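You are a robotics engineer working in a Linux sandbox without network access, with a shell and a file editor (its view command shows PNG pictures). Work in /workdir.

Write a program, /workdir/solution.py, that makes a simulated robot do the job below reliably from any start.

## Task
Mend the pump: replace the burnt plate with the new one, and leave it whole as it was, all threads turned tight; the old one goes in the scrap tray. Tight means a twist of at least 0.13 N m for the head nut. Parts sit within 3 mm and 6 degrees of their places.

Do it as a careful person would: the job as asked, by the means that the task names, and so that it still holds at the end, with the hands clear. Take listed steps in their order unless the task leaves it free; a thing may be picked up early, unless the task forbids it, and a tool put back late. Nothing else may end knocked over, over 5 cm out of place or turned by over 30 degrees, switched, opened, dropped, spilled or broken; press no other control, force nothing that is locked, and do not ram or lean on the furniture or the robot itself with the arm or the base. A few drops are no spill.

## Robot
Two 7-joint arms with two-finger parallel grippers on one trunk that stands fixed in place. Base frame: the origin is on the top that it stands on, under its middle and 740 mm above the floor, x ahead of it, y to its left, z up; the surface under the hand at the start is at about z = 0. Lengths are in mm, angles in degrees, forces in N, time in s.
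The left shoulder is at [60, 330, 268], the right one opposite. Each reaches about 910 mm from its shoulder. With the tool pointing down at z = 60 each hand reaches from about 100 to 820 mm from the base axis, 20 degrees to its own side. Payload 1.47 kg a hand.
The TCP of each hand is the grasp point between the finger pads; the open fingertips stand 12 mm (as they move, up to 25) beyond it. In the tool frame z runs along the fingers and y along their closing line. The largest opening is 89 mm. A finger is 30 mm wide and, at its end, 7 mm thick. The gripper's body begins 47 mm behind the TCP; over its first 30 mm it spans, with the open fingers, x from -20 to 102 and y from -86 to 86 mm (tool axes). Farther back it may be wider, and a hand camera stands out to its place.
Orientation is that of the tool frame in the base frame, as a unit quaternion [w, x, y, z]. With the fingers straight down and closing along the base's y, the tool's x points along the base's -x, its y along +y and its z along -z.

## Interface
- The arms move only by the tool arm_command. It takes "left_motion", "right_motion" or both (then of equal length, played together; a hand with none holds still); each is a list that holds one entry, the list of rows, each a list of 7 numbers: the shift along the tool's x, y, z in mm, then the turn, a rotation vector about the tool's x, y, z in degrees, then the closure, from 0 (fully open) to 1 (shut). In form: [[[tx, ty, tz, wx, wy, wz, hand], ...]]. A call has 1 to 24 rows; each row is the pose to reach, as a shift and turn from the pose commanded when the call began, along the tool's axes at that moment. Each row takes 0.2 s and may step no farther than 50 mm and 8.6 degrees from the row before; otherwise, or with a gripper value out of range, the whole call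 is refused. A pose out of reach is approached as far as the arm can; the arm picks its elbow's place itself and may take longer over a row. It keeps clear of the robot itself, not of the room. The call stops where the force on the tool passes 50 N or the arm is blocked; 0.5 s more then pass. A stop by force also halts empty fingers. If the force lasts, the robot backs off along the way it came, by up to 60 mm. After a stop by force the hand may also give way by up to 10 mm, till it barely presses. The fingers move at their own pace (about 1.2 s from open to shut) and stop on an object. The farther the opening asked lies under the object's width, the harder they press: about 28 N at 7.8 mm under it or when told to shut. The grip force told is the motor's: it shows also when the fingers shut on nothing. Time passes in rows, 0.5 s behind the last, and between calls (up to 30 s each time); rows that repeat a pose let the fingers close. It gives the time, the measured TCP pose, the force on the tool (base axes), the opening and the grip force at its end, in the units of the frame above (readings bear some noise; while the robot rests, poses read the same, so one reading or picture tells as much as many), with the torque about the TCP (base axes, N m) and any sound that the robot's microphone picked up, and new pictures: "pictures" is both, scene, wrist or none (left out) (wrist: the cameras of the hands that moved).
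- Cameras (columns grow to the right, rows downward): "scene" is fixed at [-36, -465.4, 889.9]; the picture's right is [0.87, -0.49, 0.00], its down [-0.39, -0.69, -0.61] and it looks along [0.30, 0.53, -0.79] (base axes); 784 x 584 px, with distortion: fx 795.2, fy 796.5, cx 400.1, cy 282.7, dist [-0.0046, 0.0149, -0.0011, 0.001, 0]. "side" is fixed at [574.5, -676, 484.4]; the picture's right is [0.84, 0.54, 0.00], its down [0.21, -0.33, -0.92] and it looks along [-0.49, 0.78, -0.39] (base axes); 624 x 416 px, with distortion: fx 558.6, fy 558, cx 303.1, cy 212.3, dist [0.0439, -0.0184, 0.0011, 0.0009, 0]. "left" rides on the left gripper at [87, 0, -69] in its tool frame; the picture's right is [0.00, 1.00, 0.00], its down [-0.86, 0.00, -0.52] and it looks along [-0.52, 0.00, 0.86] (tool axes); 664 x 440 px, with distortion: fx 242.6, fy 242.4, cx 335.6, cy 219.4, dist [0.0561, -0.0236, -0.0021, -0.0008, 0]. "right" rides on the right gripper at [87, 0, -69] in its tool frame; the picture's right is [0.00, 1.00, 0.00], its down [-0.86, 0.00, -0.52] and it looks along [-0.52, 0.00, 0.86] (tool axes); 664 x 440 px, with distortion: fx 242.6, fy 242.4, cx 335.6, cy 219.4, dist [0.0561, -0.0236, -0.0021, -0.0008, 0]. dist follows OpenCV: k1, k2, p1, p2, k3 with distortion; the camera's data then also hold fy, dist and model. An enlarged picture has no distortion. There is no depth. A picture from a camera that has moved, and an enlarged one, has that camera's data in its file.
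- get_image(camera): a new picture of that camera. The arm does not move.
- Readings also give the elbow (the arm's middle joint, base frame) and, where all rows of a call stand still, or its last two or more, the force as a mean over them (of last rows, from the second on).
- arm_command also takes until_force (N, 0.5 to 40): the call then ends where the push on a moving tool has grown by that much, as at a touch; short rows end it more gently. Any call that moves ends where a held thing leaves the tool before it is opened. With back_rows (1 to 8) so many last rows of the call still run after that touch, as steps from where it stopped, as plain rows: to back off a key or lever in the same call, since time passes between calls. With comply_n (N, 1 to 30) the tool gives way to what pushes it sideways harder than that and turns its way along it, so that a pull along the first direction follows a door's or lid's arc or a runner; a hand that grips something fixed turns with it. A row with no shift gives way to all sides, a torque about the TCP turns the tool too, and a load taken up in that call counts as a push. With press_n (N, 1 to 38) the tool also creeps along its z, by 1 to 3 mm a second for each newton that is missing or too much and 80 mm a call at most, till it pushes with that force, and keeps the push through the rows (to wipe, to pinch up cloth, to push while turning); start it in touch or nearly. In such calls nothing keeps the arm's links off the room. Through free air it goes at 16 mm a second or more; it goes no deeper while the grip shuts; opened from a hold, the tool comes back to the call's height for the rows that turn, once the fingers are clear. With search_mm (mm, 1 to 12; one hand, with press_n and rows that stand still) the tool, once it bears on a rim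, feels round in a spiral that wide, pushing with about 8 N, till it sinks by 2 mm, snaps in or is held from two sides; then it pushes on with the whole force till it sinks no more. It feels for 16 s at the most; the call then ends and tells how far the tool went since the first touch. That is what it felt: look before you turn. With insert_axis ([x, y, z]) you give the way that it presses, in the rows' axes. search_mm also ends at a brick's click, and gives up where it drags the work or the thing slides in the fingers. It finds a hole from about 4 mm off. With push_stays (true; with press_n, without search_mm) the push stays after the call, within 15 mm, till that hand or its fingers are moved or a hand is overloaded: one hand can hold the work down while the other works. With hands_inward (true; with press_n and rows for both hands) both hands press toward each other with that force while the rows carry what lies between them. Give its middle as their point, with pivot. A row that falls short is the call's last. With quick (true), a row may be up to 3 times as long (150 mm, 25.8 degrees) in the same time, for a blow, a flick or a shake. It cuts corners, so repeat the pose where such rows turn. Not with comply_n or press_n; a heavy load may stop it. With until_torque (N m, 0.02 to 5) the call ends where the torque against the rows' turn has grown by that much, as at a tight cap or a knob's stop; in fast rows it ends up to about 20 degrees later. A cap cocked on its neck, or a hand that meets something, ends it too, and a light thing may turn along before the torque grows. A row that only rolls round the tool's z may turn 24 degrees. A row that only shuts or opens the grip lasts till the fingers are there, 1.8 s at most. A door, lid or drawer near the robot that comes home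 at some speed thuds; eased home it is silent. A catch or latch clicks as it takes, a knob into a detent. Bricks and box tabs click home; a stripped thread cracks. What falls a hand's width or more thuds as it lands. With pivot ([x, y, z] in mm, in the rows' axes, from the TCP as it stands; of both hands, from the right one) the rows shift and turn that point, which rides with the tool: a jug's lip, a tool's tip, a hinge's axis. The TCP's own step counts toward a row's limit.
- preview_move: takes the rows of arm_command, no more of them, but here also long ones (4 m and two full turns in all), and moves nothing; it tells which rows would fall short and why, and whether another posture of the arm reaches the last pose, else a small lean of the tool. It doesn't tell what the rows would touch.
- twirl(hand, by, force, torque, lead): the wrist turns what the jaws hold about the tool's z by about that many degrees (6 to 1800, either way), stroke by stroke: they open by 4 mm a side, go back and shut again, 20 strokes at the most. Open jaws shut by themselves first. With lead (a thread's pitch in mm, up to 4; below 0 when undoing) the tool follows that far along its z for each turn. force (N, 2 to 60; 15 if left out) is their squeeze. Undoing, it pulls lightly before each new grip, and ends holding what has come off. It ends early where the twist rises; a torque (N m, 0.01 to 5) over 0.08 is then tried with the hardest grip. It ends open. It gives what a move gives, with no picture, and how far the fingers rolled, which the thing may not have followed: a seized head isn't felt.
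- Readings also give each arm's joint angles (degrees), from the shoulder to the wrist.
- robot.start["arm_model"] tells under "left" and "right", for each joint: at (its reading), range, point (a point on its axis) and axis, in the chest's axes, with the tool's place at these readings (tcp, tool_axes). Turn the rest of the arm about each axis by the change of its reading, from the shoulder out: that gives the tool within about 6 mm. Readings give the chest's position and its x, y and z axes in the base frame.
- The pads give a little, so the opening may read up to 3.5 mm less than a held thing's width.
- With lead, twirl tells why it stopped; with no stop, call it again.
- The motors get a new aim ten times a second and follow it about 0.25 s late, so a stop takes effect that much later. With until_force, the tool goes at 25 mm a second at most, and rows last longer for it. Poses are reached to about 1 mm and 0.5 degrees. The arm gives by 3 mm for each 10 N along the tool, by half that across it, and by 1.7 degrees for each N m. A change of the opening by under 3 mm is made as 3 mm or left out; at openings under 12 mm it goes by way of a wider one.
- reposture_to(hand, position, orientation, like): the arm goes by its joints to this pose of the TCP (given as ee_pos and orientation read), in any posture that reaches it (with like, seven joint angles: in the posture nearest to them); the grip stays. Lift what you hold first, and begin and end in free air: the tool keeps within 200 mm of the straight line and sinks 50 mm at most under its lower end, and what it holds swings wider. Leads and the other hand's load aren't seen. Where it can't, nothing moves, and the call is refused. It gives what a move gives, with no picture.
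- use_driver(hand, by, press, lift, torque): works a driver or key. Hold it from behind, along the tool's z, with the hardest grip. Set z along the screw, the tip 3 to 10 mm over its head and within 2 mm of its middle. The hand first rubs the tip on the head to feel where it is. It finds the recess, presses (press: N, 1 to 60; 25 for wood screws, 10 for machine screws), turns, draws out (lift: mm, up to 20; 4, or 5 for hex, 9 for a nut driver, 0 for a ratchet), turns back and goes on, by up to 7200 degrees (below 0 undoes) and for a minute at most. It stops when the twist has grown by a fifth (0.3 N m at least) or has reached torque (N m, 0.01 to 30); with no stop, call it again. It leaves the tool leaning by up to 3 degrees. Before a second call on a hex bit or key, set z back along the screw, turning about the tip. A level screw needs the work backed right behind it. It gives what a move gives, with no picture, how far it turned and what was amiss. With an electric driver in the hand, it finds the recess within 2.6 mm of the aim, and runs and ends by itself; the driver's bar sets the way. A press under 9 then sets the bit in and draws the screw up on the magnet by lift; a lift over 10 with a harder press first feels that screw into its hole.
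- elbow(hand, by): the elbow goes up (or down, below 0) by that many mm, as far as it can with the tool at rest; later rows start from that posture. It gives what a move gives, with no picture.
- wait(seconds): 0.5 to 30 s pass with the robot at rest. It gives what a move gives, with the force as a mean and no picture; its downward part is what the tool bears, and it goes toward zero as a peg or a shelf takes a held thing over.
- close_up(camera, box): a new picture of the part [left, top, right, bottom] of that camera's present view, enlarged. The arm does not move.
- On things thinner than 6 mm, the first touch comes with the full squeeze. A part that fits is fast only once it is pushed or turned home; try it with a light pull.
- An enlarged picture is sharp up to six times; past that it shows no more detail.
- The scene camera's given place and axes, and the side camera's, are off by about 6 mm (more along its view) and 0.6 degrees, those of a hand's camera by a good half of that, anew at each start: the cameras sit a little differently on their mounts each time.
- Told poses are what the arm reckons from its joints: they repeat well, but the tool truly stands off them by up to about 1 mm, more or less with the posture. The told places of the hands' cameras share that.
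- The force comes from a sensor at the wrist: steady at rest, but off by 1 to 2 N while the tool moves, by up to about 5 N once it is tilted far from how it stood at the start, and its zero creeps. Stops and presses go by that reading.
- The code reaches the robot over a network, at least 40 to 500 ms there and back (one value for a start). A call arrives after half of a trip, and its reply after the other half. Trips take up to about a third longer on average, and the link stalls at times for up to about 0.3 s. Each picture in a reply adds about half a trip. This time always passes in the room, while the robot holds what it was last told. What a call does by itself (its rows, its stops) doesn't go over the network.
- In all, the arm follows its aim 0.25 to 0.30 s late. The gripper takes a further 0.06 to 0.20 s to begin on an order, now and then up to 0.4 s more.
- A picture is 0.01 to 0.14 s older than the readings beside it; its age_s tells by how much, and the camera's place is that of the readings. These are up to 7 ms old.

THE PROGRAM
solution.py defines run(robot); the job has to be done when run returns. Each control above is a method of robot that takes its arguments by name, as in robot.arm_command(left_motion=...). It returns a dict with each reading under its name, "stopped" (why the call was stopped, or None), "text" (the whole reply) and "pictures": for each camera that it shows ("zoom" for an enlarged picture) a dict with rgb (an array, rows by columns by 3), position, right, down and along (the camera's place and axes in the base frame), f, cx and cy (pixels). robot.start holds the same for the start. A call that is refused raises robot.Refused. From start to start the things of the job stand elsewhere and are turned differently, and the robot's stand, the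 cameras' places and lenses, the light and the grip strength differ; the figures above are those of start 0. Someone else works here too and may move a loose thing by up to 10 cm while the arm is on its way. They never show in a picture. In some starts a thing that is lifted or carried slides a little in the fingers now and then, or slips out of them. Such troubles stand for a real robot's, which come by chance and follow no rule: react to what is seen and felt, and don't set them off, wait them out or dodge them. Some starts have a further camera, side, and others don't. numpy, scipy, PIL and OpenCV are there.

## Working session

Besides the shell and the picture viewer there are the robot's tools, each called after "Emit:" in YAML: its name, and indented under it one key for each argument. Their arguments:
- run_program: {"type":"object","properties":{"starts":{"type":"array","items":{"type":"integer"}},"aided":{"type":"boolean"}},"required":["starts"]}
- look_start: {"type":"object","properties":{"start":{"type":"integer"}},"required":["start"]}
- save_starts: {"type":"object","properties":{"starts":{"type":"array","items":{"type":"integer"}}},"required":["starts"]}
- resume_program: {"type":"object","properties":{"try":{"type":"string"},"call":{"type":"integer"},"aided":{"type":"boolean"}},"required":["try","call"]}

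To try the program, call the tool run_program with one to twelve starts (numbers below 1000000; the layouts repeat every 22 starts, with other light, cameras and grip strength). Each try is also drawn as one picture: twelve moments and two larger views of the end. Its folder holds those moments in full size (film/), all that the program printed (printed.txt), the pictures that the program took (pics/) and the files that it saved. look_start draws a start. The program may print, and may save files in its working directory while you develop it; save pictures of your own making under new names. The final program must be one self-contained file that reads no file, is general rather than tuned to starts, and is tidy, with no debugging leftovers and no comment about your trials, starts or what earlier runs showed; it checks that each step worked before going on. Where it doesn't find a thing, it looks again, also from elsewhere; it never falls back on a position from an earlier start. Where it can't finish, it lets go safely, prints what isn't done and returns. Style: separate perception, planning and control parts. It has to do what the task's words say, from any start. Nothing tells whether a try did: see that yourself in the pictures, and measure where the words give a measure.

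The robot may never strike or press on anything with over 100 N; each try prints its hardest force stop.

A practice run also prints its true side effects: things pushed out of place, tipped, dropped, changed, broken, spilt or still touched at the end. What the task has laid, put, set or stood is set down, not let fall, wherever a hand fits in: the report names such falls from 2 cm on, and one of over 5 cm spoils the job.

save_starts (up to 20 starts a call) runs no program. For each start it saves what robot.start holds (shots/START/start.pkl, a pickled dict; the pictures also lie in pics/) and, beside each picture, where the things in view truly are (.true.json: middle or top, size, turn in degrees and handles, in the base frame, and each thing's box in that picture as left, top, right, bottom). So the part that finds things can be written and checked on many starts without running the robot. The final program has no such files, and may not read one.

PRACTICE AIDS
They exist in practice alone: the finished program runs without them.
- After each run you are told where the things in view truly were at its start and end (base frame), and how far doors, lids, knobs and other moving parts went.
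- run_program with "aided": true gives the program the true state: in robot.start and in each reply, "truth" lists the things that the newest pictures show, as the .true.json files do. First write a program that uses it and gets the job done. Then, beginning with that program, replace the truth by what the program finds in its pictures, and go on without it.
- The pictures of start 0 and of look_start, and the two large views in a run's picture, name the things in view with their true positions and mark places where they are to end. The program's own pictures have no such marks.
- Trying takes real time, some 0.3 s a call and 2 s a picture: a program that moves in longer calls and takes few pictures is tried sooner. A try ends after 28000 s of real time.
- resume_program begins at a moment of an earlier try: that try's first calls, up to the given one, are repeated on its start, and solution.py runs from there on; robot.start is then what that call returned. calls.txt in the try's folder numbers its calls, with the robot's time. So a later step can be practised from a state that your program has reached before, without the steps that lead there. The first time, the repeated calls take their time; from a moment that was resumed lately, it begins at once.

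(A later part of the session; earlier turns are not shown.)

```bash
cd /workdir; cat src/5_job.py
```

```text
# ======================================================================================================
# The job
# ======================================================================================================

TRIES = 20
NUT_RISE = 9.5                # from a nut's seat to where its thread catches
SNUG, TIGHT, FULL_TORQUE = 0.1, 0.16, 0.2     # N m
ASIDE, TO_TRAY, TO_SEAT = 'aside', 'to the scrap tray', 'to its seat'


def surroundings(shape, pose, margin):
    """The corners of a box round the edges by which a thing is known."""
    (x, y), z = np.abs(shape.edges[:, :2]).max(0) + margin, shape.edges[:, 2]
    return transform(pose, lattice((-x, x), (-y, y), (z.min(), z.max()), 1000.0))


class Job:
    def __init__(self, robot):
        self.hands = {side: Hand(robot, side) for side in BASES}
        self.planner = Planner()
        self.views = {side: [] for side in BASES}
        self.stage = 'finding the things'

    # --- The steps in their order ---------------------------------------------------------------------

    def mend(self):
        self.insist(self.survey)
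        self.insist(self.measure_pump)
        self.stage = 'getting the new plate within reach'
        self.insist(self.lies_well, self.new_plate, self.planner.seat_site(self.new_plate))
        for part in [*self.nuts, self.shroud, self.head]:
            self.bring(part, ASIDE)
        self.bring(self.burnt_plate, TO_TRAY)
        for part in [self.new_plate, self.head, self.shroud, *self.nuts]:
            self.bring(part, TO_SEAT)
        self.stage = 'looking the work over'
        self.insist(self.inspect)

    def insist(self, step, *arguments):
        """Repeats a step till it says that it is done."""
        for _ in range(TRIES):
            try:
                self.free_hands()
                if step(*arguments):
                    return
            except Setback as setback:
                print(f'While {self.stage}: {setback}.')
        raise Setback('it did not work after several tries')

    def free_hands(self):
        """Clears up after a setback: notes a lost load, lets go of what is not carried, and eases a stuck arm."""
        for hand in self.hands.values():
            if hand.load and not hand.holds(hand.load.shape):
                hand.load.pose = frame((*hand.load_pose[:2, 3], 0.0), yaw_of(hand.load_pose))
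                hand.load.lost, hand.load = True, None
            elif not hand.load and hand.read('width') > hand.opening + 5.0:
                hand.set_opening(min(hand.read('width') + 11.0, FULL_OPENING))
            if hand.stuck_at is not None:
                self.planner.failures[hand.side].append(hand.stuck_at)
                hand.stuck_at = None
                self.go(hand, easy_pose(hand.side, hand.pose))

    def leave(self):
        """Sets down what is still held, and takes the hands out of the way."""
        self.stage = 'taking the hands clear'
        for hand in self.hands.values():
            if hand.load:
                self.bring(hand.load, ASIDE)
        self.insist(self.rest_both)

    # --- Moving about ---------------------------------------------------------------------------------

    def go(self, hand, goal):
        space = self.planner.space(hand.side, hand.load)
        hand.travel(space.route(hand.pose, hand.twist, goal, hand.body))

    def go_over(self, hand, part, shape, pose, grip):
        """Takes the hand to its place over a grip, provided that the arm can go on down to that grip."""
        space = self.planner.space(hand.side, part)
        route = space.route(hand.pose, hand.twist, space.hover(shape, pose, grip), hand.body)
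        hand.check_reach(route[::-4][::-1] + [pose @ grip])
        hand.travel(route)

    def rest(self, hand):
        if distance(hand.pose, rest_pose(hand.side)) > 20.0:
            self.go(hand, rest_pose(hand.side))

    def rest_both(self):
        for hand in self.hands.values():
            self.rest(hand)
        return True

    def call_up(self, side=None):
        """The hand of a side, or the main one, with the other hand out of its way."""
        side = side or self.planner.main_side
        self.rest(self.hands[other_side(side)])
        return self.hands[side]

    def fail_at(self, hand, tool, reason):
        self.planner.failures[hand.side].append(tool)
        raise Setback(reason)

    # --- Looking --------------------------------------------------------------------------------------

    def survey(self):
        """Looks over the top with each hand, from other places each time, and finds pump, plate and tray."""
        x, heading = [(350.0, 0.0), (280.0, 30.0), (420.0, -30.0)][len(self.views['right']) // 3 % 3]
        for hand in self.hands.values():
            for y in (100.0, 330.0, 560.0):
                self.go(hand, tool_pose((x, OUTWARD[hand.side] * y, 400.0), OUTWARD[hand.side] * heading))
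                self.views[hand.side].append(hand.look())
            self.rest(hand)
        things = []
        for name, shape in (('pump', PUMP), ('new plate', NEW_PLATE), ('scrap tray', TRAY)):
            pose, score = search(sum(self.views.values(), []), shape, frame((250.0, 0.0, 0.0)), (280, 800),
                                 range(0, 180, 6), 3.0)
            if score < LIKENESS:
                raise Setback(f'the {name} is not to be seen')
            things.append(Thing(name, shape, pose))
        self.pump, self.new_plate, self.tray = self.planner.things = things
        self.pump.fitted, self.planner.pump = True, self.pump
        self.planner.choose_main_side()
        return True

    def look_down_on_pump(self, hand, twist, height):
        """Takes the hand over the pump and returns a close view of its top."""
        self.go(hand, twisted(hand.side, (*self.pump.pose[:2, 3], height), twist) @ frame((-15.0, 0.0, 0.0)))
        return hand.close_up(surroundings(PUMP, self.pump.pose, 22.0))

    def measure_pump(self):
        """Sees the pump from three sides, which sets the camera right, too, and maps the room round it."""
        hand = self.call_up()
        self.map_clutter()
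        views, sightings = [], []
        for twist in (-100.0, 0.0, 100.0):
            views.append(self.look_down_on_pump(hand, twist, 235.0))
            sightings.append(find_resting(views[-1], PUMP, self.pump.pose, 21.0))
            self.views[hand.side].append(hand.look())
            if sightings[-1] is None:
                self.survey()
                raise Setback('the pump is not where it seemed to be')
        self.pump.pose, hand.calibrated = calibrate(views, sightings), True
        self.map_clutter()

        def fitted(name, shape, position):
            seat = self.pump.pose @ frame(position)
            return Thing(name, shape, seat, seat, True)

        self.nuts = [fitted(f'{rank} nut', NUT, (*stud, NUT_SEAT))
                     for rank, stud in zip(('first', 'second', 'third', 'fourth'), STUDS)]
        self.shroud = fitted('shroud', SHROUD, (0.0, 0.0, SHROUD_SEAT))
        self.head = fitted('cylinder head', HEAD, (0.0, 0.0, HEAD_SEAT))
        self.burnt_plate = fitted('burnt plate', BURNT_PLATE, (0.0, 0.0, PLATE_SEAT))
        self.new_plate.seat = self.burnt_plate.seat
        self.planner.things += [*self.nuts, self.shroud, self.head, self.burnt_plate]
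        return True

    def map_clutter(self):
        self.planner.clutter = clutter_heights(self.views.values(), self.planner.things)

    def sight(self, hand, shape, expected):
        """The pose of a thing that should rest near the expected one, as seen from here; or None."""
        view = hand.close_up(surroundings(shape, expected, 22.0))
        if shape in TUMBLED_NUTS:
            score, seen_shape, pose = match_nut(view, expected)
            return pose if score > NUT_LIKENESS and seen_shape is shape else None
        pose = find_resting(view, shape, expected, 0.0 if hand.calibrated else 21.0)
        if pose is not None and not hand.calibrated:
            calibrate_depth(view, pose, expected[2, 3])
            pose, hand.calibrated = find_resting(view, shape, expected, 0.0), True
        return None if pose is None else settle(view, shape, pose, expected[2, 3])

    def find_again(self, hand, thing):
        """Looks for a thing that is not where it was: on the studs, if it was near them, and then all round."""
        print(f'Looking for the {thing.name}.')
        thing.fitted, thing.lost = False, True
        if hand.load is None:
            hand.opening = FULL_OPENING
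        if thing.seat is not None and thing.shape not in TUMBLED_NUTS and distance(thing.pose, thing.seat) < 60.0:
            self.seek_on_studs(hand, thing)
        for place, lookout in lookouts(hand.side, thing.pose, hand.load is not None):
            if thing.lost:
                self.go(hand, lookout)
                view = hand.close_up(place + lattice((-170, 170), (-170, 170), (0, 0), 170.0))
                if thing.shape in NUT_SHAPES:
                    self.seek_nut(hand, thing, view)
                else:
                    self.seek_large(hand, thing, view, place)
        if thing.lost:
            raise Setback(f'the {thing.name} is not to be found')

    def seek_on_studs(self, hand, part):
        """Looks whether a lost part is on its seat, or anywhere from there up to the tops of the studs."""
        shape, room = part.shape, STUD_TOP - part.seat[2, 3]
        seat = part.seat @ frame(yaw=180 * round((yaw_of(part.pose) - yaw_of(part.seat)) / 180))
        self.go(hand, twisted(hand.side, (*seat[:2, 3], 220.0), 0.0))
        view = hand.close_up(surroundings(shape, raised(seat, room / 2), 30.0))
        pose = find_resting(view, shape, raised(seat, room / 2), room / 2 + 2.0, LIKENESS * (shape is not NUT))
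        if pose is None:
            return
        on_axis = min((settle(view, shape, pose, height) for height in np.arange(seat[2, 3], STUD_TOP, 0.5)),
                      key=lambda guess: distance(guess, seat))
        if shape is NUT and distance(on_axis, seat) < 2.5:
            part.pose, part.fitted, part.lost = on_axis, True, False
        elif shape is not NUT and pose[2, 3] > seat[2, 3] - 3.0:
            part.fitted, part.lost = pose[2, 3] < seat[2, 3] + 3.0, False
            part.pose = seat if part.fitted else upright(pose)

    def seek_nut(self, hand, nut, view):
        """Looks closely at the specks of brass in a view till one proves to be a nut, and sees how that lies."""
        known = [transform(other.pose, (0.0, 0.0, 8.0)) for other in self.nuts if other is not nut]
        leads = [self.planner.resting_places(nut, view, pixel) for pixel in brass_specks(view, known)]
        for places in [places for places in leads if places][:4]:
            close_view = hand.close_up(surroundings(NUT, places[0], 22.0))
            score, shape, pose = max((match_nut(close_view, place) for place in places),
                                     key=lambda match: match[0] + 0.04 * (match[2][2, 3] > 1.0))
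            if score > NUT_LIKENESS:
                nut.shape, nut.pose, nut.lost = shape, pose, False
                return

    def seek_large(self, hand, thing, view, place):
        shape = thing.shape
        rough, score = search([view], shape, frame(place, yaw_of(thing.pose)), (170, 170), turns(shape, 90, 5), 2.0)
        if score > LIKENESS:
            pose = self.sight(hand, shape, raised(rough, self.planner.level_under(thing, rough)))
            if pose is not None:
                thing.pose, thing.lost = pose, False

    def confirm(self, hand, thing):
        """Looks at a thing and brings its pose up to date; tells whether it was where it was thought."""
        pose = self.sight(hand, thing.shape, thing.pose)
        if pose is None:
            self.find_again(hand, thing)
            return False
        in_place, thing.pose, thing.lost = distance(pose, thing.pose) < 6.0, pose, False
        return in_place

    def check_grip(self, hand):
        """Sees how the load sits in the jaws now; tells whether that could be made out."""
        shape = hand.load.shape
        if not hand.holds(shape):
            raise Setback(f'the {hand.load.name} has slipped out')
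        if shape in TUMBLED_NUTS:
            return True
        view = hand.close_up(surroundings(shape, hand.load_pose, 10.0))
        view.covered = None
        pose = find_held(view, shape, hand.load_pose)
        if pose is not None:
            hand.grip = np.linalg.solve(pose, hand.pose)
        return pose is not None

    def inspect(self):
        hand = self.call_up()
        if find_resting(self.look_down_on_pump(hand, 0.0, 235.0), PUMP, self.pump.pose, 0.0) is None:
            raise Setback('the pump does not look whole')
        return True

    # --- Carrying parts -------------------------------------------------------------------------------

    def bring(self, part, aim):
        self.stage = f'bringing the {part.name} {aim}'
        self.insist(self.carry, part, aim)

    def site(self, part, aim):
        if part.shape in TUMBLED_NUTS:
            return self.planner.tipping_site(part)
        if aim == ASIDE:
            return None
        return self.planner.seat_site(part) if aim == TO_SEAT else self.planner.tray_site(part, self.tray)

    def carry(self, part, aim):
        """Takes a part one stretch of its way; tells whether that was the last one."""
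        hand = next((hand for hand in self.hands.values() if hand.load), None)
        if part.lost:
            self.find_again(self.call_up(), part)
        if hand is None and aim == ASIDE and part.pose[2, 3] < 1.0 and part.shape not in TUMBLED_NUTS:
            return True
        if hand is None:
            hand = self.unscrew(part) if part.fitted and part.shape is NUT else self.take(part, self.site(part, aim))
        return hand is not None and self.put(hand, part, aim)

    def lies_well(self, part, goal):
        """Tells whether a part is best gripped where it lies. If it is not, drags it to a better place."""
        cost = self.planner.grasp(part, goal)[0]
        if cost > DRAG_COST:
            drag_cost, drag = self.planner.drag(part, goal)
            if drag_cost < cost:
                self.drag(part, *drag)
                return False
        return True

    def take(self, part, goal):
        """Takes a part up and returns the hand; returns None if it had to be sought or dragged first."""
        if not part.fitted and not self.lies_well(part, goal):
            return None
        choice = self.planner.grasp(part, goal)[1]
        if choice is None:
            raise Setback('no hand can get at it')
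        hand, grip = self.call_up(choice[0]), choice[1]
        if not self.line_up(hand, part, part.shape, grip):
            return None
        above, tool = hand.pose, part.pose @ grip
        if not hand.ease_to(tool):
            hand.follow([above])
            self.fail_at(hand, tool, 'the hand met something on its way down')
        hand.set_opening(part.shape.width - SQUEEZE)
        if not hand.holds(part.shape):
            hand.set_opening(part.shape.opening)
            hand.follow([above])
            self.fail_at(hand, tool, 'the jaws did not close on it')
        self.lift(hand, part, grip)
        return hand

    def line_up(self, hand, part, shape, grip):
        """Brings the hand straight over a grip, unless a look from there shows that the part has been moved."""
        hand.opening = shape.opening
        self.go_over(hand, part, shape, part.pose, grip)
        if not self.confirm(hand, part):
            return False
        hand.line_up(part.pose @ grip)
        return True

    def lift(self, hand, part, grip):
        start = hand.pose
        height = self.planner.space(hand.side, part).hover(part.shape, part.pose, grip)[2, 3]
        above = raised(start, height - start[2, 3])
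        if not hand.ease_to(above, 18.0) and hand.holds(part.shape):
            hand.creep_to(start)
            hand.set_opening(part.shape.opening)
            hand.follow([above])
            self.fail_at(hand, start, 'it did not come up freely')
        hand.load, hand.grip, part.fitted = part, grip, False
        hand.raise_elbow()

    def drag(self, part, press, path):
        """Slides a part over the top with the fingertips pressed on it, and sees where it has got to."""
        hand = self.call_up()
        if not self.line_up(hand, part, for_pressing(part.shape), press):
            return
        above, tool = hand.pose, part.pose @ press
        if hand.ease_to(raised(tool, 5.0)):
            hand.creep_to(raised(tool, -4.0))
        if hand.pose[2, 3] > tool[2, 3] + 18.0:
            hand.follow([above])
            self.fail_at(hand, tool, 'the hand met something on its way down')
        start = hand.pose
        hand.follow([frame(pose[:3, 3] - path[0][:3, 3]) @ start for pose in path], press_n=10.0)
        part.pose = frame((*(hand.pose - start)[:2, 3], 0.0)) @ part.pose
        hand.play([step_between(hand.pose, raised(hand.pose, 20.0))])
        hand.rise_to(above)
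        self.confirm(hand, part)

    def put(self, hand, part, aim):
        """Brings a held part to its aim, or else sets it down for a better grip; tells which it was."""
        seen, goal = self.check_grip(hand), self.site(part, aim)
        pose = self.planner.placing(hand.side, part, hand.grip, goal) if seen and goal else None
        if pose is None:
            pose = self.planner.parking(hand.side, part, hand.grip, goal)
            if pose is None:
                raise Setback('there is no room to set it down')
            self.set_down(hand, part, pose, 0.0 if seen else 20.0)
            return False
        if part.shape in TUMBLED_NUTS:
            self.tip_over(hand, part, pose)
            return False
        if aim == TO_TRAY:
            return self.put_in_tray(hand, part, pose)
        return self.screw_on(hand, part) if part.shape is NUT else self.fit(hand, part, pose)

    def hold_over(self, hand, part, pose):
        """Carries the load to straight over a pose and sees that it has not slid much on the way."""
        planned = pose @ hand.grip
        self.go_over(hand, part, part.shape, pose, hand.grip)
        self.check_grip(hand)
        tool = pose @ hand.grip
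        if np.abs(step_between(planned, tool)).max() > 5.0:
            raise Setback('it has slid in the fingers')
        hand.line_up(tool)
        return hand.pose

    def lower_and_release(self, hand, part, pose, above, sag=0.0):
        """Lowers the load till it rests at the pose's height, and lets go. It may hang lower than known by sag."""
        tool = pose @ hand.grip
        if (not hand.ease_to(raised(tool, sag + 7.0)) or hand.creep_to(raised(tool, -7.0))
                or hand.pose[2, 3] > tool[2, 3] + sag + 4.0 or not hand.holds(part.shape)):
            hand.rise_to(above)
            self.fail_at(hand, tool, 'it did not come to rest at the right height')
        self.release(hand, pose)
        hand.follow([above])

    def release(self, hand, pose):
        hand.load.pose = pose
        hand.set_opening(hand.load.shape.opening)
        hand.load = None

    def set_down(self, hand, part, pose, sag):
        self.lower_and_release(hand, part, pose, self.hold_over(hand, part, pose), sag)
        self.confirm(hand, part)

    def tip_over(self, hand, nut, pose):
        self.lower_and_release(hand, nut, pose, self.hold_over(hand, nut, pose))
        nut.pose = frame((*pose[:2, 3], 0.0))
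        self.find_again(hand, nut)

    def put_in_tray(self, hand, part, pose):
        above = self.hold_over(hand, part, pose)
        if not self.confirm(hand, self.tray):
            return False
        self.lower_and_release(hand, part, pose, above)
        return self.confirm(hand, part)

    def fit(self, hand, part, pose):
        """Threads a flat part onto the four studs and lowers it to its seat."""
        above = self.hold_over(hand, part, pose)
        entry = STUD_TOP - pose[2, 3]
        for shift in [(0.0, 0.0), *FEELING_STEPS]:
            shifted = frame((*shift, 0.0)) @ pose
            tool = shifted @ hand.grip
            if hand.ease_to(raised(tool, entry + 4.0)) and hand.creep_to(raised(tool, entry - 7.0)):
                break
            hand.follow([raised(hand.pose, 4.0)])
        else:
            hand.follow([above])
            self.fail_at(hand, tool, 'it did not go onto the studs')
        self.lower_and_release(hand, part, shifted, above)
        part.pose, part.fitted = pose, True
        return self.confirm(hand, part)

    # --- Nuts -----------------------------------------------------------------------------------------

    def regrip(self, hand, nut, twist):
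        """Lets go of a nut on its stud, turns back to a twist and grips it again."""
        if hand.stuck_at is None:
            hand.turn(self.planner.nut_grip(nut), hand.twist - twist, opening=NUT.opening)
        if hand.stuck_at is not None:
            raise Setback('the arm cannot turn so far')
        step = step_between(hand.pose, self.planner.on_nut(nut, twist))
        hand.play([step, [*step, NUT.width - SQUEEZE]])
        self.check_nut(hand, nut)

    def check_nut(self, hand, nut):
        if not hand.holds(NUT):
            hand.set_opening(NUT.opening)
            nut.fitted, nut.lost = False, True
            raise Setback('the jaws did not close on it')

    def unscrew(self, nut):
        """Undoes a nut stroke by stroke, lifts it off and returns the hand."""
        hand, grip = self.call_up(), self.planner.nut_grip(nut)
        low, high = self.planner.sweep(nut)
        hand.opening = NUT.opening
        self.go(hand, raised(self.planner.on_nut(nut, (low + high) / 2), 55.0))
        if not self.confirm(hand, nut):
            return None
        hand.turn(grip, hand.twist - low)
        tool = self.planner.on_nut(nut, low)
        hand.follow([raised(tool, 25.0)])
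        if not hand.ease_to(tool):
            self.fail_at(hand, tool, 'the hand met something on its way down')
        slack_force, thread_end = hand.read('force'), NUT_SEAT + NUT_RISE
        for _ in range(math.ceil(10 * 360 / (high - low))):
            # A nut that has dropped onto its stud does not turn back until it has been turned on a little.
            run_up = 40.0 * (nut.pose[2, 3] > thread_end - 1.5)
            self.regrip(hand, nut, low + run_up)
            if run_up:
                hand.turn(grip, run_up, 8.0)
            hand.turn(grip, low - high, lead=THREAD_PITCH)
            rise = THREAD_PITCH * (hand.twist - low - run_up) / 360
            nut.pose = raised(nut.pose, min(rise, thread_end - nut.pose[2, 3]))
            if nut.pose[2, 3] > NUT_SEAT + 6.0 and not hand.is_held_down(slack_force):
                nut.pose = frame(nut.pose[:3, 3], yaw_of(hand.pose))
                self.lift(hand, nut, grip)
                return hand
        raise Setback('it does not come off')

    def screw_on(self, hand, nut):
        """Starts a held nut on its stud, runs it down and tightens it."""
        low, high = self.planner.sweep(nut)
        start = raised(nut.seat, NUT_RISE)
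        heading = azimuth(hand.side, start[:3, 3]) + high
        pose = frame(start[:3, 3], heading - yaw_of(hand.grip))
        above = self.hold_over(hand, nut, pose)
        for shift in [(0.0, 0.0), *FEELING_STEPS]:
            tool = frame((*shift, 0.0)) @ pose @ hand.grip
            hand.ease_to(raised(tool, 6.0))
            slack_force = hand.read('force')
            hand.creep_to(raised(tool, -4.0))
            hand.turn(hand.grip, min(high - low, 120), 8.0, THREAD_PITCH, until_torque=SNUG)
            if hand.is_held_down(slack_force):
                break
            hand.follow([raised(hand.pose, 8.0)])
            hand.turn(hand.grip, hand.twist - high)
        else:
            hand.follow([above])
            self.fail_at(hand, tool, 'its thread did not catch')
        self.release(hand, frame(start[:3, 3], yaw_of(hand.pose)))
        nut.pose, nut.fitted = raised(nut.pose, -THREAD_PITCH * (high - hand.twist) / 360), True
        self.run_down(hand, nut, low, high)
        hand.set_opening(NUT.opening)
        hand.follow([raised(hand.pose, 45.0)])
        hand.raise_elbow()
        return True

    def run_down(self, hand, nut, low, high):
        """With open jaws round a nut on its stud: turns it on, stroke by stroke, till it is tight on its seat."""
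        grip, slack_torque = self.planner.nut_grip(nut), hand.read('torque')[2]
        stops = 0
        for _ in range(math.ceil(10 * 360 / (high - low))):
            flats = yaw_of(nut.pose) - azimuth(hand.side, nut.pose[:3, 3])
            self.regrip(hand, nut, high + 10 - (high + 10 - flats) % 60)
            stopped = False
            while not stopped and hand.stuck_at is None and hand.twist > low + 6:
                before, near_seat = hand.twist, nut.pose[2, 3] < NUT_SEAT + 2.5
                stopped = hand.turn(grip, min(before - low, 120 if near_seat else 240), 5.0 if near_seat else 24.0,
                                    THREAD_PITCH, until_torque=SNUG)
                height = max(NUT_SEAT, nut.pose[2, 3] - THREAD_PITCH * (before - hand.twist) / 360)
                nut.pose = frame((*nut.pose[:2, 3], height), yaw_of(hand.pose))
            if stopped and near_seat and self.tighten(hand, nut, slack_torque):
                return
            stops += stopped
            if stops == 4:
                break
        raise Setback('it does not get tight on its seat')

    def tighten(self, hand, nut, slack_torque):
        """Turns a snug nut on in small steps, reading the torque at rest; tells whether it is tight."""
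        grip = self.planner.nut_grip(nut)
        readings, torque = [0.0, 0.0], 0.0
        while torque < FULL_TORQUE and len(readings) < 14:
            hand.play([step_between(grip, frame(yaw=-1.5) @ grip)] * 3)
            readings.append(hand.read('torque')[2] - slack_torque)
            torque = max(torque, np.mean(readings[-3:]))
        if torque >= TIGHT:
            print(f'The {nut.name} is tight at {torque:.2f} N m.')
        elif hand.read('width') < NUT.width + 0.8:
            nut.pose = frame(nut.pose[:3, 3], yaw_of(hand.pose))
        return torque >= TIGHT


def run(robot):
    job = Job(robot)
    try:
        job.mend()
        print('The pump is mended, and the burnt plate is in the scrap tray.')
    except (Setback, robot.Refused) as trouble:
        print(f'Not done. Gave up while {job.stage}: {trouble}.')
    try:
        job.leave()
    except (Setback, robot.Refused) as trouble:
        print(f'The hands could not be taken clear: {trouble}.')
```

```bash
cd /workdir; cat src/3_planning.py
```

```text
# ======================================================================================================
# Planning
# ======================================================================================================

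GAP_LEVEL = 10.0      # the spacing of the heights at which gaps are tabulated
RELAY_COST = 9.0      # of setting a part down on the way and gripping it anew
DRAG_COST = 4.0
OTHER_HAND_COST = 3.0
TIGHT_PLACE_COST = 25.0
FAILURE_COST = 6.0    # of a pose at which a try has gone wrong
MOST_TWIST = 150.0
TIPPING_PITCH = 30.0  # a tumbled nut is taken up with this pitch to one side and let go with it to the other
REST_ANGLE = 120.0
FEELING_STEPS = [(radius * math.cos(angle), radius * math.sin(angle)) for radius in (1.1, 2.2)
                 for angle in np.radians(range(0, 360, 60))]


def tool_pose(position, heading, pitch=0.0):
    """The pose of a tool that points down, with its camera toward the heading."""
    return frame(position, heading, pitch) @ POINTING_DOWN


def other_side(side):
    return 'left' if side == 'right' else 'right'


def azimuth(side, position):
    return math.degrees(math.atan2(position[1] - BASES[side][1], position[0] - BASES[side][0]))


def twist_of(side, tool):
    """How far a tool is turned from facing away from its arm's base."""
    return wrap(yaw_of(tool) - azimuth(side, tool[:3, 3]))


def pitch_of(tool):
    return -math.degrees(math.asin(tool[2, 0]))


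def twisted(side, position, twist):
    return tool_pose(position, azimuth(side, position) + twist)


def around_base(side, angle, radius):
    """The point at an angle from straight ahead, counted to the arm's own side."""
    return BASES[side] + radius * np.array([math.cos(math.radians(angle)), OUTWARD[side] * math.sin(math.radians(angle))])


def rest_pose(side):
    """Where an idle hand waits: high up and out to its own side."""
    return twisted(side, (*around_base(side, REST_ANGLE, 380.0), 420.0), 0.0)


def within_reach(side, position, nearest, farthest):
    """The point nearest to a position, in front of the robot or beside it, within two distances from an arm's base."""
    angle = np.clip(OUTWARD[side] * azimuth(side, position), -60.0, REST_ANGLE)
    return around_base(side, angle, np.clip(math.dist(position[:2], BASES[side]), nearest, farthest))


def easy_pose(side, tool):
    """A pose not far from a tool's at which the arm is neither folded nor stretched."""
    return twisted(side, (*within_reach(side, tool[:3, 3], 300.0, 300.0), max(tool[2, 3], 260.0)), 0.0)


def lookouts(side, pose, loaded):
    """Places on the top round a pose, each with the tool's pose for a look at it; a load is kept out of the view."""
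    for x, y, twist in ((0, 0, 0), (0, 0, 90), (0, 0, -90), (0, 200, 0), (0, -200, 0), (-150, 0, 0), (170, 0, 0),
                        (0, 420, 0), (0, -420, 0)):
        place = np.array([pose[0, 3] + x, pose[1, 3] + y, 0.0])
        lookout = twisted(side, (*within_reach(side, place, 260.0, 520.0), 330.0), twist)
        yield place, lookout @ frame((-90.0 * loaded, 0.0, 0.0))


def reach_cost(side, tool):
    """Grows as an arm has to stretch or to fold for a pose, or comes near the other arm's shoulder."""
    wrist = tool[:3, 3] - WRIST_LENGTH * tool[:3, 2]
    span = math.hypot(math.dist(wrist[:2], BASES[side]) - WRIST_OFFSET, wrist[2] - SHOULDER_HEIGHT)
    if not 115.0 < span < 625.0:
        return math.inf
    room = math.dist(wrist[:2], around_base(other_side(side), 0.0, 38.0))
    return max(0.0, span - 560.0) / 15 + max(0.0, 150.0 - span) / 10 + (max(0.0, 165.0 - room) / 10) ** 2


def grip_at(shape, spot, heading, pitch):
    """The tool's pose in a part's frame, with the middle of the fingertips over a spot."""
    height = shape.tip_height + FINGER_HALF_WIDTH * abs(math.sin(math.radians(pitch)))
    return tool_pose((*spot, height), heading, pitch) @ frame((0.0, 0.0, -fingertip_reach(shape.width)))


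def grip_on(shape, yaw=0.0, pitch=0.0, offset=0.0):
    """A grip across a part's middle. A pitched finger meets it with its lower corner."""
    return frame(yaw=yaw) @ grip_at(shape, (offset - 0.3 * pitch, 0.0), 0.0, pitch)


def tipping_grip(shape):
    """The grip on a tumbled nut's flange with which it is tipped over."""
    return grip_on(shape, pitch=-TIPPING_PITCH, offset=6.0 * (shape is LYING_NUT))


def nut_grip_cost(shape, grip):
    """Grows as the pads cover less of a nut, or meet a lying one askew."""
    x, _, z = transform(np.linalg.inv(grip), (0.0, 0.0, 12.0))
    cover = min(FINGER_HALF_WIDTH - abs(x), fingertip_reach(shape.width) - z)
    skew = abs(wrap(yaw_of(grip), 90.0)) * (shape is LYING_NUT)
    return max(0.0, 5.0 - cover) + skew / 10 if cover > 0.5 else math.inf


@lru_cache
def grips(shape):
    """The ways to grip a part for lifting, each with its cost, the cheapest first."""
    pitches = (0, 6, -6, 12, -12, 20, -20, 30, -30)
    offsets = [share * shape.play for share in (-1.0, -0.5, 0.0, 0.5, 1.0)]
    options = [(grip_on(shape, yaw, pitch, offset), abs(pitch) / 4 + abs(offset) / 5)
               for yaw, pitch, offset in product(np.arange(0.0, 360.0, shape.period), pitches, offsets)]
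    if shape in NUT_SHAPES:
        options = [(grip, cost + nut_grip_cost(shape, grip)) for grip, cost in options]
    if shape in TUMBLED_NUTS:
        options.append((tipping_grip(shape), 2.0))
    return sorted((option for option in options if math.isfinite(option[1])), key=lambda option: option[1])


def for_pressing(shape):
    """A shape as it is for fingertips that are set on top of it, to either side of a bore."""
    return replace(shape, width=6.0, tip_height=shape.blocks[0][2])


def presses(shape):
    """The ways to set the fingertips, with their lowest edge, on a nut or a lug: the cost, the bore and the grip."""
    bores = np.zeros((1, 2)) if shape in NUT_SHAPES else STUDS
    return [(abs(pitch) / 20, bore,
             frame((*bore, 0.0), heading) @ grip_at(for_pressing(shape), (-14.0 * np.sign(pitch), 0.0), 0.0, pitch))
            for bore, heading, pitch in product(bores, range(0, 360, 20), (0, 12, 20, 30, -12, -20))]


def ways(side, start, end):
    """Tracks between two points as functions of the share gone: bowed forward, or round the arm's base."""
    def bowed(bow):
        return lambda share: start + share * (end - start) + [bow * math.sin(math.pi * share), 0.0, 0.0]

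    def circling(bow):
        first, last = (np.array([OUTWARD[side] * azimuth(side, point), math.dist(point[:2], BASES[side]), point[2]])
                       for point in (start, end))

        def track(share):
            angle, radius, height = first + share * (last - first)
            return np.r_[around_base(side, angle, radius + bow * math.sin(math.pi * share)), height]
        return track

    return [bowed(bow) for bow in (0.0, 40.0, 80.0, 130.0)] + [circling(bow) for bow in (0.0, -100.0, 60.0)]


def cheapest(options):
    """Of (cost, choice) pairs the one that costs least; (inf, None) if none is possible."""
    return min([(math.inf, None), *options], key=lambda option: option[0])


class Space:
    """The room that one hand has between the clutter, the things and the robot itself.

    The hand may come close to the hosts, since its grips are made for working on them, and to all that is no
    higher than the floor on which it works.
    """

    def __init__(self, side, clutter, things, hosts=(), floor=0.0, failures=()):
        self.side, self.failures = side, failures
        self.things = [thing for thing in things if thing not in hosts]
        self.fixtures = clutter.copy()
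        for centre, radius, top in MAST + [(base, 58.0, 600.0) for base in BASES.values()]:
            self.fixtures[map_disc(centre, radius)] = top
        obstacles = np.maximum(self.fixtures, thing_heights(self.things, 2.0))
        obstacles[obstacles < floor + 1.0] = 0.0
        self.cover = cv2.dilate(np.maximum(clutter, thing_heights(things, 2.0)), round_kernel(3))
        self.gaps = np.stack([cv2.distanceTransform(np.uint8(obstacles <= level), cv2.DIST_L2, 5) * MAP_CELL
                              for level in np.arange(0.0, 400.0, GAP_LEVEL)])

    def gap(self, points):
        """How far the points, along their last axis but one, stay aside of whatever is as high as they."""
        levels = np.clip((points[..., 2] - 4) // GAP_LEVEL, 0, len(self.gaps) - 1).astype(int)
        return self.gaps[(levels, *map_cells(points))].min(-1)

    def lift_needed(self, points):
        """How far the points have to rise to pass over all that is under them."""
        return max(0.0, float(np.max(self.cover[map_cells(points)] + 20.0 - points[:, 2])))

    def just_clears(self, points):
        """Whether points that are too near something for the map to tell do in fact keep off it."""
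        return (np.all(points[:, 2] > self.fixtures[map_cells(points)])
                and np.all(points[:, 2] > thing_heights(self.things, 1.5, points) + 1.0))

    def strain(self, tool, body):
        """The cost of a pose for the arm's reach and for the closeness of the body's points to anything."""
        points = transform(tool, body)
        gap = self.gap(points)
        if gap > MAP_CELL:
            return reach_cost(self.side, tool) + (max(0.0, 30.0 - gap) / 10) ** 2
        return reach_cost(self.side, tool) + TIGHT_PLACE_COST if self.just_clears(points) else math.inf

    def mishaps(self, tool):
        """The cost of the tries that have gone wrong near this pose; those with the same attitude weigh most."""
        return sum(FAILURE_COST * (1.0 if np.abs(tool - failed)[:3, :3].max() < 0.15 else 0.3)
                   for failed in self.failures if distance(tool, failed) < 40.0)

    def hover(self, shape, pose, grip):
        """The pose over a grip from which the part is seen whole and to which it is lifted clear."""
        points = np.vstack([transform(pose, shape.underside), transform(pose @ grip, gripper_points(shape.opening))])
        return raised(pose @ grip, max(55.0, 1.45 * shape.radius, self.lift_needed(points)))

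    def cost(self, shape, pose, grip):
        """Of taking up or setting down a part at a pose with a grip."""
        tool = pose @ grip
        twist = abs(twist_of(self.side, tool))
        if twist > MOST_TWIST or math.isinf(reach_cost(self.side, tool)):
            return math.inf
        cost = (twist / 100) ** 2 + self.strain(tool, gripper_points(shape.opening)) + self.mishaps(tool)
        return cost if math.isinf(cost) else cost + reach_cost(self.side, self.hover(shape, pose, grip)) / 2

    def route(self, start, twist, goal, body):
        """Poses that lead the body over all things and round the robot to goal."""
        turn = twist_of(self.side, goal) - twist
        options = []
        for track in ways(self.side, start[:3, 3], goal[:3, 3]):
            outline = np.array([track(share) for share in np.linspace(0.0, 1.0, 21)])
            if np.abs(np.diff([azimuth(self.side, point) for point in outline])).max() > 90.0:
                continue
            length = np.linalg.norm(np.diff(outline[:, :2], axis=0), axis=1).sum()
            poses = [tool_pose(track(share), azimuth(self.side, track(share)) + twist + share * turn,
                               pitch_of(start) + share * (pitch_of(goal) - pitch_of(start)))
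                     for share in np.linspace(0.0, 1.0, math.ceil(max(length / 20, abs(turn) / 7, 1)) + 1)]
            needed = np.array([pose[2, 3] + self.lift_needed(transform(pose, body)) for pose in poses])
            needed[1:-1] = np.max([needed[:-2], needed[1:-1], needed[2:]], 0)
            heights = np.minimum(np.maximum.accumulate(needed), np.maximum.accumulate(needed[::-1])[::-1])
            poses = [raised(pose, height - pose[2, 3]) for pose, height in zip(poses, heights)]
            strain = sum(min(self.strain(pose, body), 40.0) for pose in poses)
            options.append((length / 60 + heights.max() / 100 + strain / 4, poses))
        return cheapest(options)[1] + [goal]


@dataclass
class Site:
    """Where a part is or may go."""
    poses: list                   # each with its cost
    hosts: list = ()
    sides: tuple = ('left', 'right')
    admits: Callable = lambda grip: True
    floor: float = 0.0


class Planner:
    """Keeps what is known of the work place, and chooses hands, grips and places."""

    def __init__(self):
        self.clutter = np.full(MAP_POINTS.shape[:2], TALLEST_CLUTTER, np.float32)
        self.things = []
        self.pump = None
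        self.main_side = None
        self.failures = {side: [] for side in BASES}      # the tool poses at which a try went wrong

    def others(self, thing):
        return [other for other in self.things if other is not thing]

    def space(self, side, without=None, hosts=(), floor=0.0):
        return Space(side, self.clutter, self.others(without), hosts, floor, self.failures[side])

    def level_under(self, thing, pose):
        """The height at which a thing would rest at a place."""
        return float(np.median(thing_heights(self.others(thing), 0.0, transform(pose, thing.shape.underside))))

    def resting_places(self, nut, view, pixel):
        """Where a nut that is seen at a pixel may rest: on the top, or on a thing that the line of sight meets."""
        heights, places = thing_heights(self.others(nut), -4.0), []
        for level in np.unique(heights):
            point = view.point_at(pixel, level + 8.0)
            if level in (0.0, heights[map_cells(point)]) and self.clutter[map_cells(point)] == 0:
                places.append(frame((*point[:2], level), azimuth(self.main_side, point)))
        return places

    def choose_main_side(self):
        """Gives the work on the pump to the arm that is the more at ease over all four nuts."""
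        def worst(side):
            space = Space(side, np.zeros_like(self.clutter), [])
            return max(min(space.cost(NUT, self.pump.pose @ frame((*stud, NUT_SEAT)), grip_on(NUT, yaw))
                           for yaw in range(0, 360, 30)) for stud in STUDS)
        self.main_side = min(BASES, key=worst)

    def nut_grip(self, nut):
        """The grip for turning a nut on its stud. Near its own base the arm has room only if the hand leans out."""
        return grip_on(NUT, pitch=12.0 * (math.dist(nut.seat[:2, 3], BASES[self.main_side]) < 190.0))

    def on_nut(self, nut, twist):
        """The tool's pose for gripping a nut on its stud with a twist."""
        position = nut.pose[:3, 3] if nut.fitted else nut.seat[:3, 3]
        return frame(position, azimuth(self.main_side, position) + twist) @ self.nut_grip(nut)

    def pump_site(self, part, poses):
        pitch, play = (pitch_of(self.nut_grip(part)), 3.0) if part.shape is NUT else (0.0, 13.0)
        return Site([(pose, 0.0) for pose in poses], [thing for thing in self.things if thing.fitted],
                    (self.main_side,), lambda grip: abs(pitch_of(grip) - pitch) < play)

    def site_of(self, part):
        return self.pump_site(part, [part.pose]) if part.fitted else Site([(part.pose, 0.0)], floor=part.pose[2, 3])

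    def seat_site(self, part):
        """A nut goes on in any turn and a plate either way round; the rest goes back as it was."""
        yaws = range(0, 360, 30) if part.shape is NUT else (0, 180) if part.shape is NEW_PLATE else (0,)
        return self.pump_site(part, [part.seat @ frame(yaw=yaw) for yaw in yaws])

    def tray_site(self, part, tray):
        poses = []
        for x, y, yaw, flip in product((0, 12, -12), (0, 10, -10), (0, 12, -12, 90), (0, 180)):
            pose = frame((x, y, TRAY_FLOOR), yaw + flip)
            margin = np.min(TRAY_INSIDE - np.abs(transform(pose, part.shape.underside)[:, :2]))
            if margin > 5.0:
                poses.append((tray.pose @ pose, max(0.0, 18.0 - margin) / 5))
        return Site(poses, [tray])

    def tipping_site(self, nut):
        """Free spots on which a tumbled nut is let down so tilted that it falls on to a full quarter turn."""
        grip, spots = tipping_grip(nut.shape), lattice((220, 520), (-700, 700), (0, 0), 50.0)
        tipped = grip_on(nut.shape, pitch=TIPPING_PITCH) @ np.linalg.inv(grip)
        gaps = self.space(self.main_side, nut).gap(spots[:, None])
        costs = np.linalg.norm(spots - self.pump.pose[:3, 3], axis=1) / 150 + np.maximum(90.0 - gaps, 0.0) / 10
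        return Site([(frame(spots[index], yaw) @ tipped, costs[index] - costs.min())
                     for index, yaw in product(np.argsort(costs)[:12], range(0, 360, 30))],
                    admits=lambda other: np.allclose(other, grip))

    def rater(self, side, part, site):
        """A function that gives, for a grip, the lowest cost at a site and the part's pose for it."""
        space = self.space(side, part, site.hosts, site.floor)
        return lambda grip: cheapest((extra + space.cost(part.shape, pose, grip), pose) for pose, extra
                                     in (site.poses if side in site.sides and site.admits(grip) else ()))

    def grasp(self, part, goal):
        """The cost of taking a part up for a goal, and the side and grip. No goal means to set it aside."""
        best = cheapest([])
        source = self.site_of(part)
        relay = goal and RELAY_COST + self.fresh_cost(part, goal)
        for side in source.sides:
            at_source, at_goal = self.rater(side, part, source), goal and self.rater(side, part, goal)
            for grip, cost in grips(part.shape):
                if cost >= best[0]:
                    break
                cost += at_source(grip)[0] + OTHER_HAND_COST * (side != self.main_side)
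                if goal and cost < best[0]:
                    cost += min(at_goal(grip)[0], relay)
                best = cheapest([best, (cost, (side, grip))])
        return best

    def onward_grips(self, part, goal):
        """The best grips that bring a part to a goal, as cost, side and grip."""
        options = []
        for side in goal.sides:
            rate = self.rater(side, part, goal)
            options += [(cost + rate(grip)[0] + OTHER_HAND_COST * (side != self.main_side), side, grip)
                        for grip, cost in grips(part.shape)]
        return sorted((option for option in options if math.isfinite(option[0])), key=lambda option: option[0])[:12]

    def fresh_cost(self, part, goal):
        return min((option[0] for option in self.onward_grips(part, goal)), default=math.inf)

    def placing(self, side, part, grip, goal):
        """The pose at the goal to which a held part is best brought without a new grip, or None."""
        cost, pose = self.rater(side, part, goal)(grip)
        return pose if cost < RELAY_COST + self.fresh_cost(part, goal) else None

    def onward_rater(self, part, goal):
        """A function that gives the cost of taking a part on to a goal from a pose on the top."""
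        spaces = {side: self.space(side, part) for side in BASES}
        onward = self.onward_grips(part, goal) if goal else []
        if onward:
            onward += [(onward[0][0] + RELAY_COST, self.main_side, grip) for grip, _ in grips(part.shape)[:4]]
        return lambda pose: min((cost + spaces[side].cost(part.shape, pose, grip) for cost, side, grip in onward),
                                default=0.0)

    def crossing_costs(self, part, spots):
        """For each spot, what it costs that a large part would be carried over another between there and the pump."""
        costs = np.zeros(len(spots))
        here = spots[:, :2] - self.pump.pose[:2, 3]
        for thing in self.things:
            if thing is not part and not thing.fitted and not {thing.shape, part.shape} <= set(NUT_SHAPES):
                there = thing.pose[:2, 3] - self.pump.pose[:2, 3]
                aside = np.abs(here @ [there[1], -there[0]]) / np.maximum(np.linalg.norm(here, axis=1), math.hypot(*there))
                costs += (here @ there > 0) * np.maximum(110.0 - aside, 0.0) / 40
        return costs

    def parking(self, side, part, grip, goal):
        """A free spot for a held part: near the pump, not far to go, in front of the robot and handy for the next step."""
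        space, onward = self.space(side, part), self.onward_rater(part, goal)
        spots = lattice((-300, 300), (-420, 420), (0, 0), 15.0) + self.pump.pose[:3, 3]
        costs = np.abs(np.linalg.norm(spots - self.pump.pose[:3, 3], axis=1) - 180.0) / 70
        costs += np.linalg.norm(spots[:, :2] - part.pose[:2, 3], axis=1) / 120
        costs += np.maximum(160 - spots[:, 0], 0) / 30 + self.crossing_costs(part, spots)
        options = []
        for yaw in range(0, 360, 30):
            gaps = space.gap(spots[:, None] + transform(frame(yaw=yaw), part.shape.underside))
            totals = costs + (np.maximum(35 - gaps, 0) / 8) ** 2
            options += [(cost, spot, yaw) for cost, spot in zip(totals[gaps > 15], spots[gaps > 15])]
        best = cheapest([])
        for cost, spot, yaw in sorted(options, key=lambda option: option[0]):
            if cost >= best[0]:
                break
            pose = frame(spot, yaw)
            cost += space.cost(part.shape, pose, grip)
            if cost < best[0]:
                best = cheapest([best, (cost + onward(pose), pose)])
        return best[1]

    def drag_paths(self, part, goal, space):
        """Slightly curved ways along which a part may slide over the top, each with its cost; the cheapest first."""
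        onward, options = self.onward_rater(part, goal), []
        for length, direction in product((50, 80, 110, 140, 180, 220), range(0, 360, 15)):
            shares = np.linspace(0.0, 1.0, length // 10 + 1)
            cost = length / 80 + onward(frame(transform(frame(yaw=direction), (length, 0.0, 0.0))) @ part.pose)
            for bow in (0.0, 0.07, -0.07, 0.15, -0.15):
                shifts = transform(frame(yaw=direction), length * np.c_[shares, bow * np.sin(np.pi * shares), 0 * shares])
                gaps = space.gap(shifts[:, None, None] + transform(part.pose, part.shape.underside)[:, None])
                crowding = np.maximum(9.0 - gaps, 0.0).sum(1) / 10
                options.append((cost + 3 * abs(bow) + crowding.max() - crowding[0] + crowding[-1],
                                [frame(shift) @ part.pose for shift in shifts]))
        return sorted(options, key=lambda option: option[0])

    def drag(self, part, goal):
        """The cost of dragging a part out of a tight place on the top, and the press on it and the part's path."""
        best = cheapest([])
        if part.pose[2, 3] > 1.0:
            return best
        space, shape = self.space(self.main_side, part), for_pressing(part.shape)
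        options = sorted(((cost + space.cost(shape, part.pose, press), bore, press)
                          for cost, bore, press in presses(part.shape)), key=lambda option: option[0])[:30]
        for (path_cost, path), (press_cost, bore, press) in product(self.drag_paths(part, goal, space), options):
            way = np.linalg.solve(part.pose, path[-1])[:2, 3]
            pushing = 1.0 - way @ bore / np.linalg.norm(way) / np.linalg.norm(STUDS[0])
            cost = DRAG_COST + path_cost + press_cost + pushing
            if cost < best[0] and abs(twist_of(self.main_side, path[-1] @ press)) < MOST_TWIST:
                strain = max(space.strain(pose @ press, gripper_points(shape.opening)) for pose in path[1:])
                best = cheapest([best, (cost + strain / 2, (press, path))])
        return best

    def sweep(self, nut):
        """The range of twist through which the hand is to turn a nut on its stud."""
        space = self.space(self.main_side, nut, self.pump_site(nut, []).hosts)
        most = 60 if pitch_of(self.nut_grip(nut)) else 120
        tools = {twist: self.on_nut(nut, twist) for twist in range(-most, most + 1, 10)}
        costs = {twist: min(space.strain(tool, gripper_points(NUT.opening)), 1000.0) + space.mishaps(tool)
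                 for twist, tool in tools.items()}
        return cheapest((max(costs[twist] for twist in range(low, low + span + 1, 10))
                         + abs(low + span / 2) / 50 - span / 30, (low, low + span))
                        for span in (240, 180, 120, 60) for low in range(-most, most + 1 - span, 10))[1]
```

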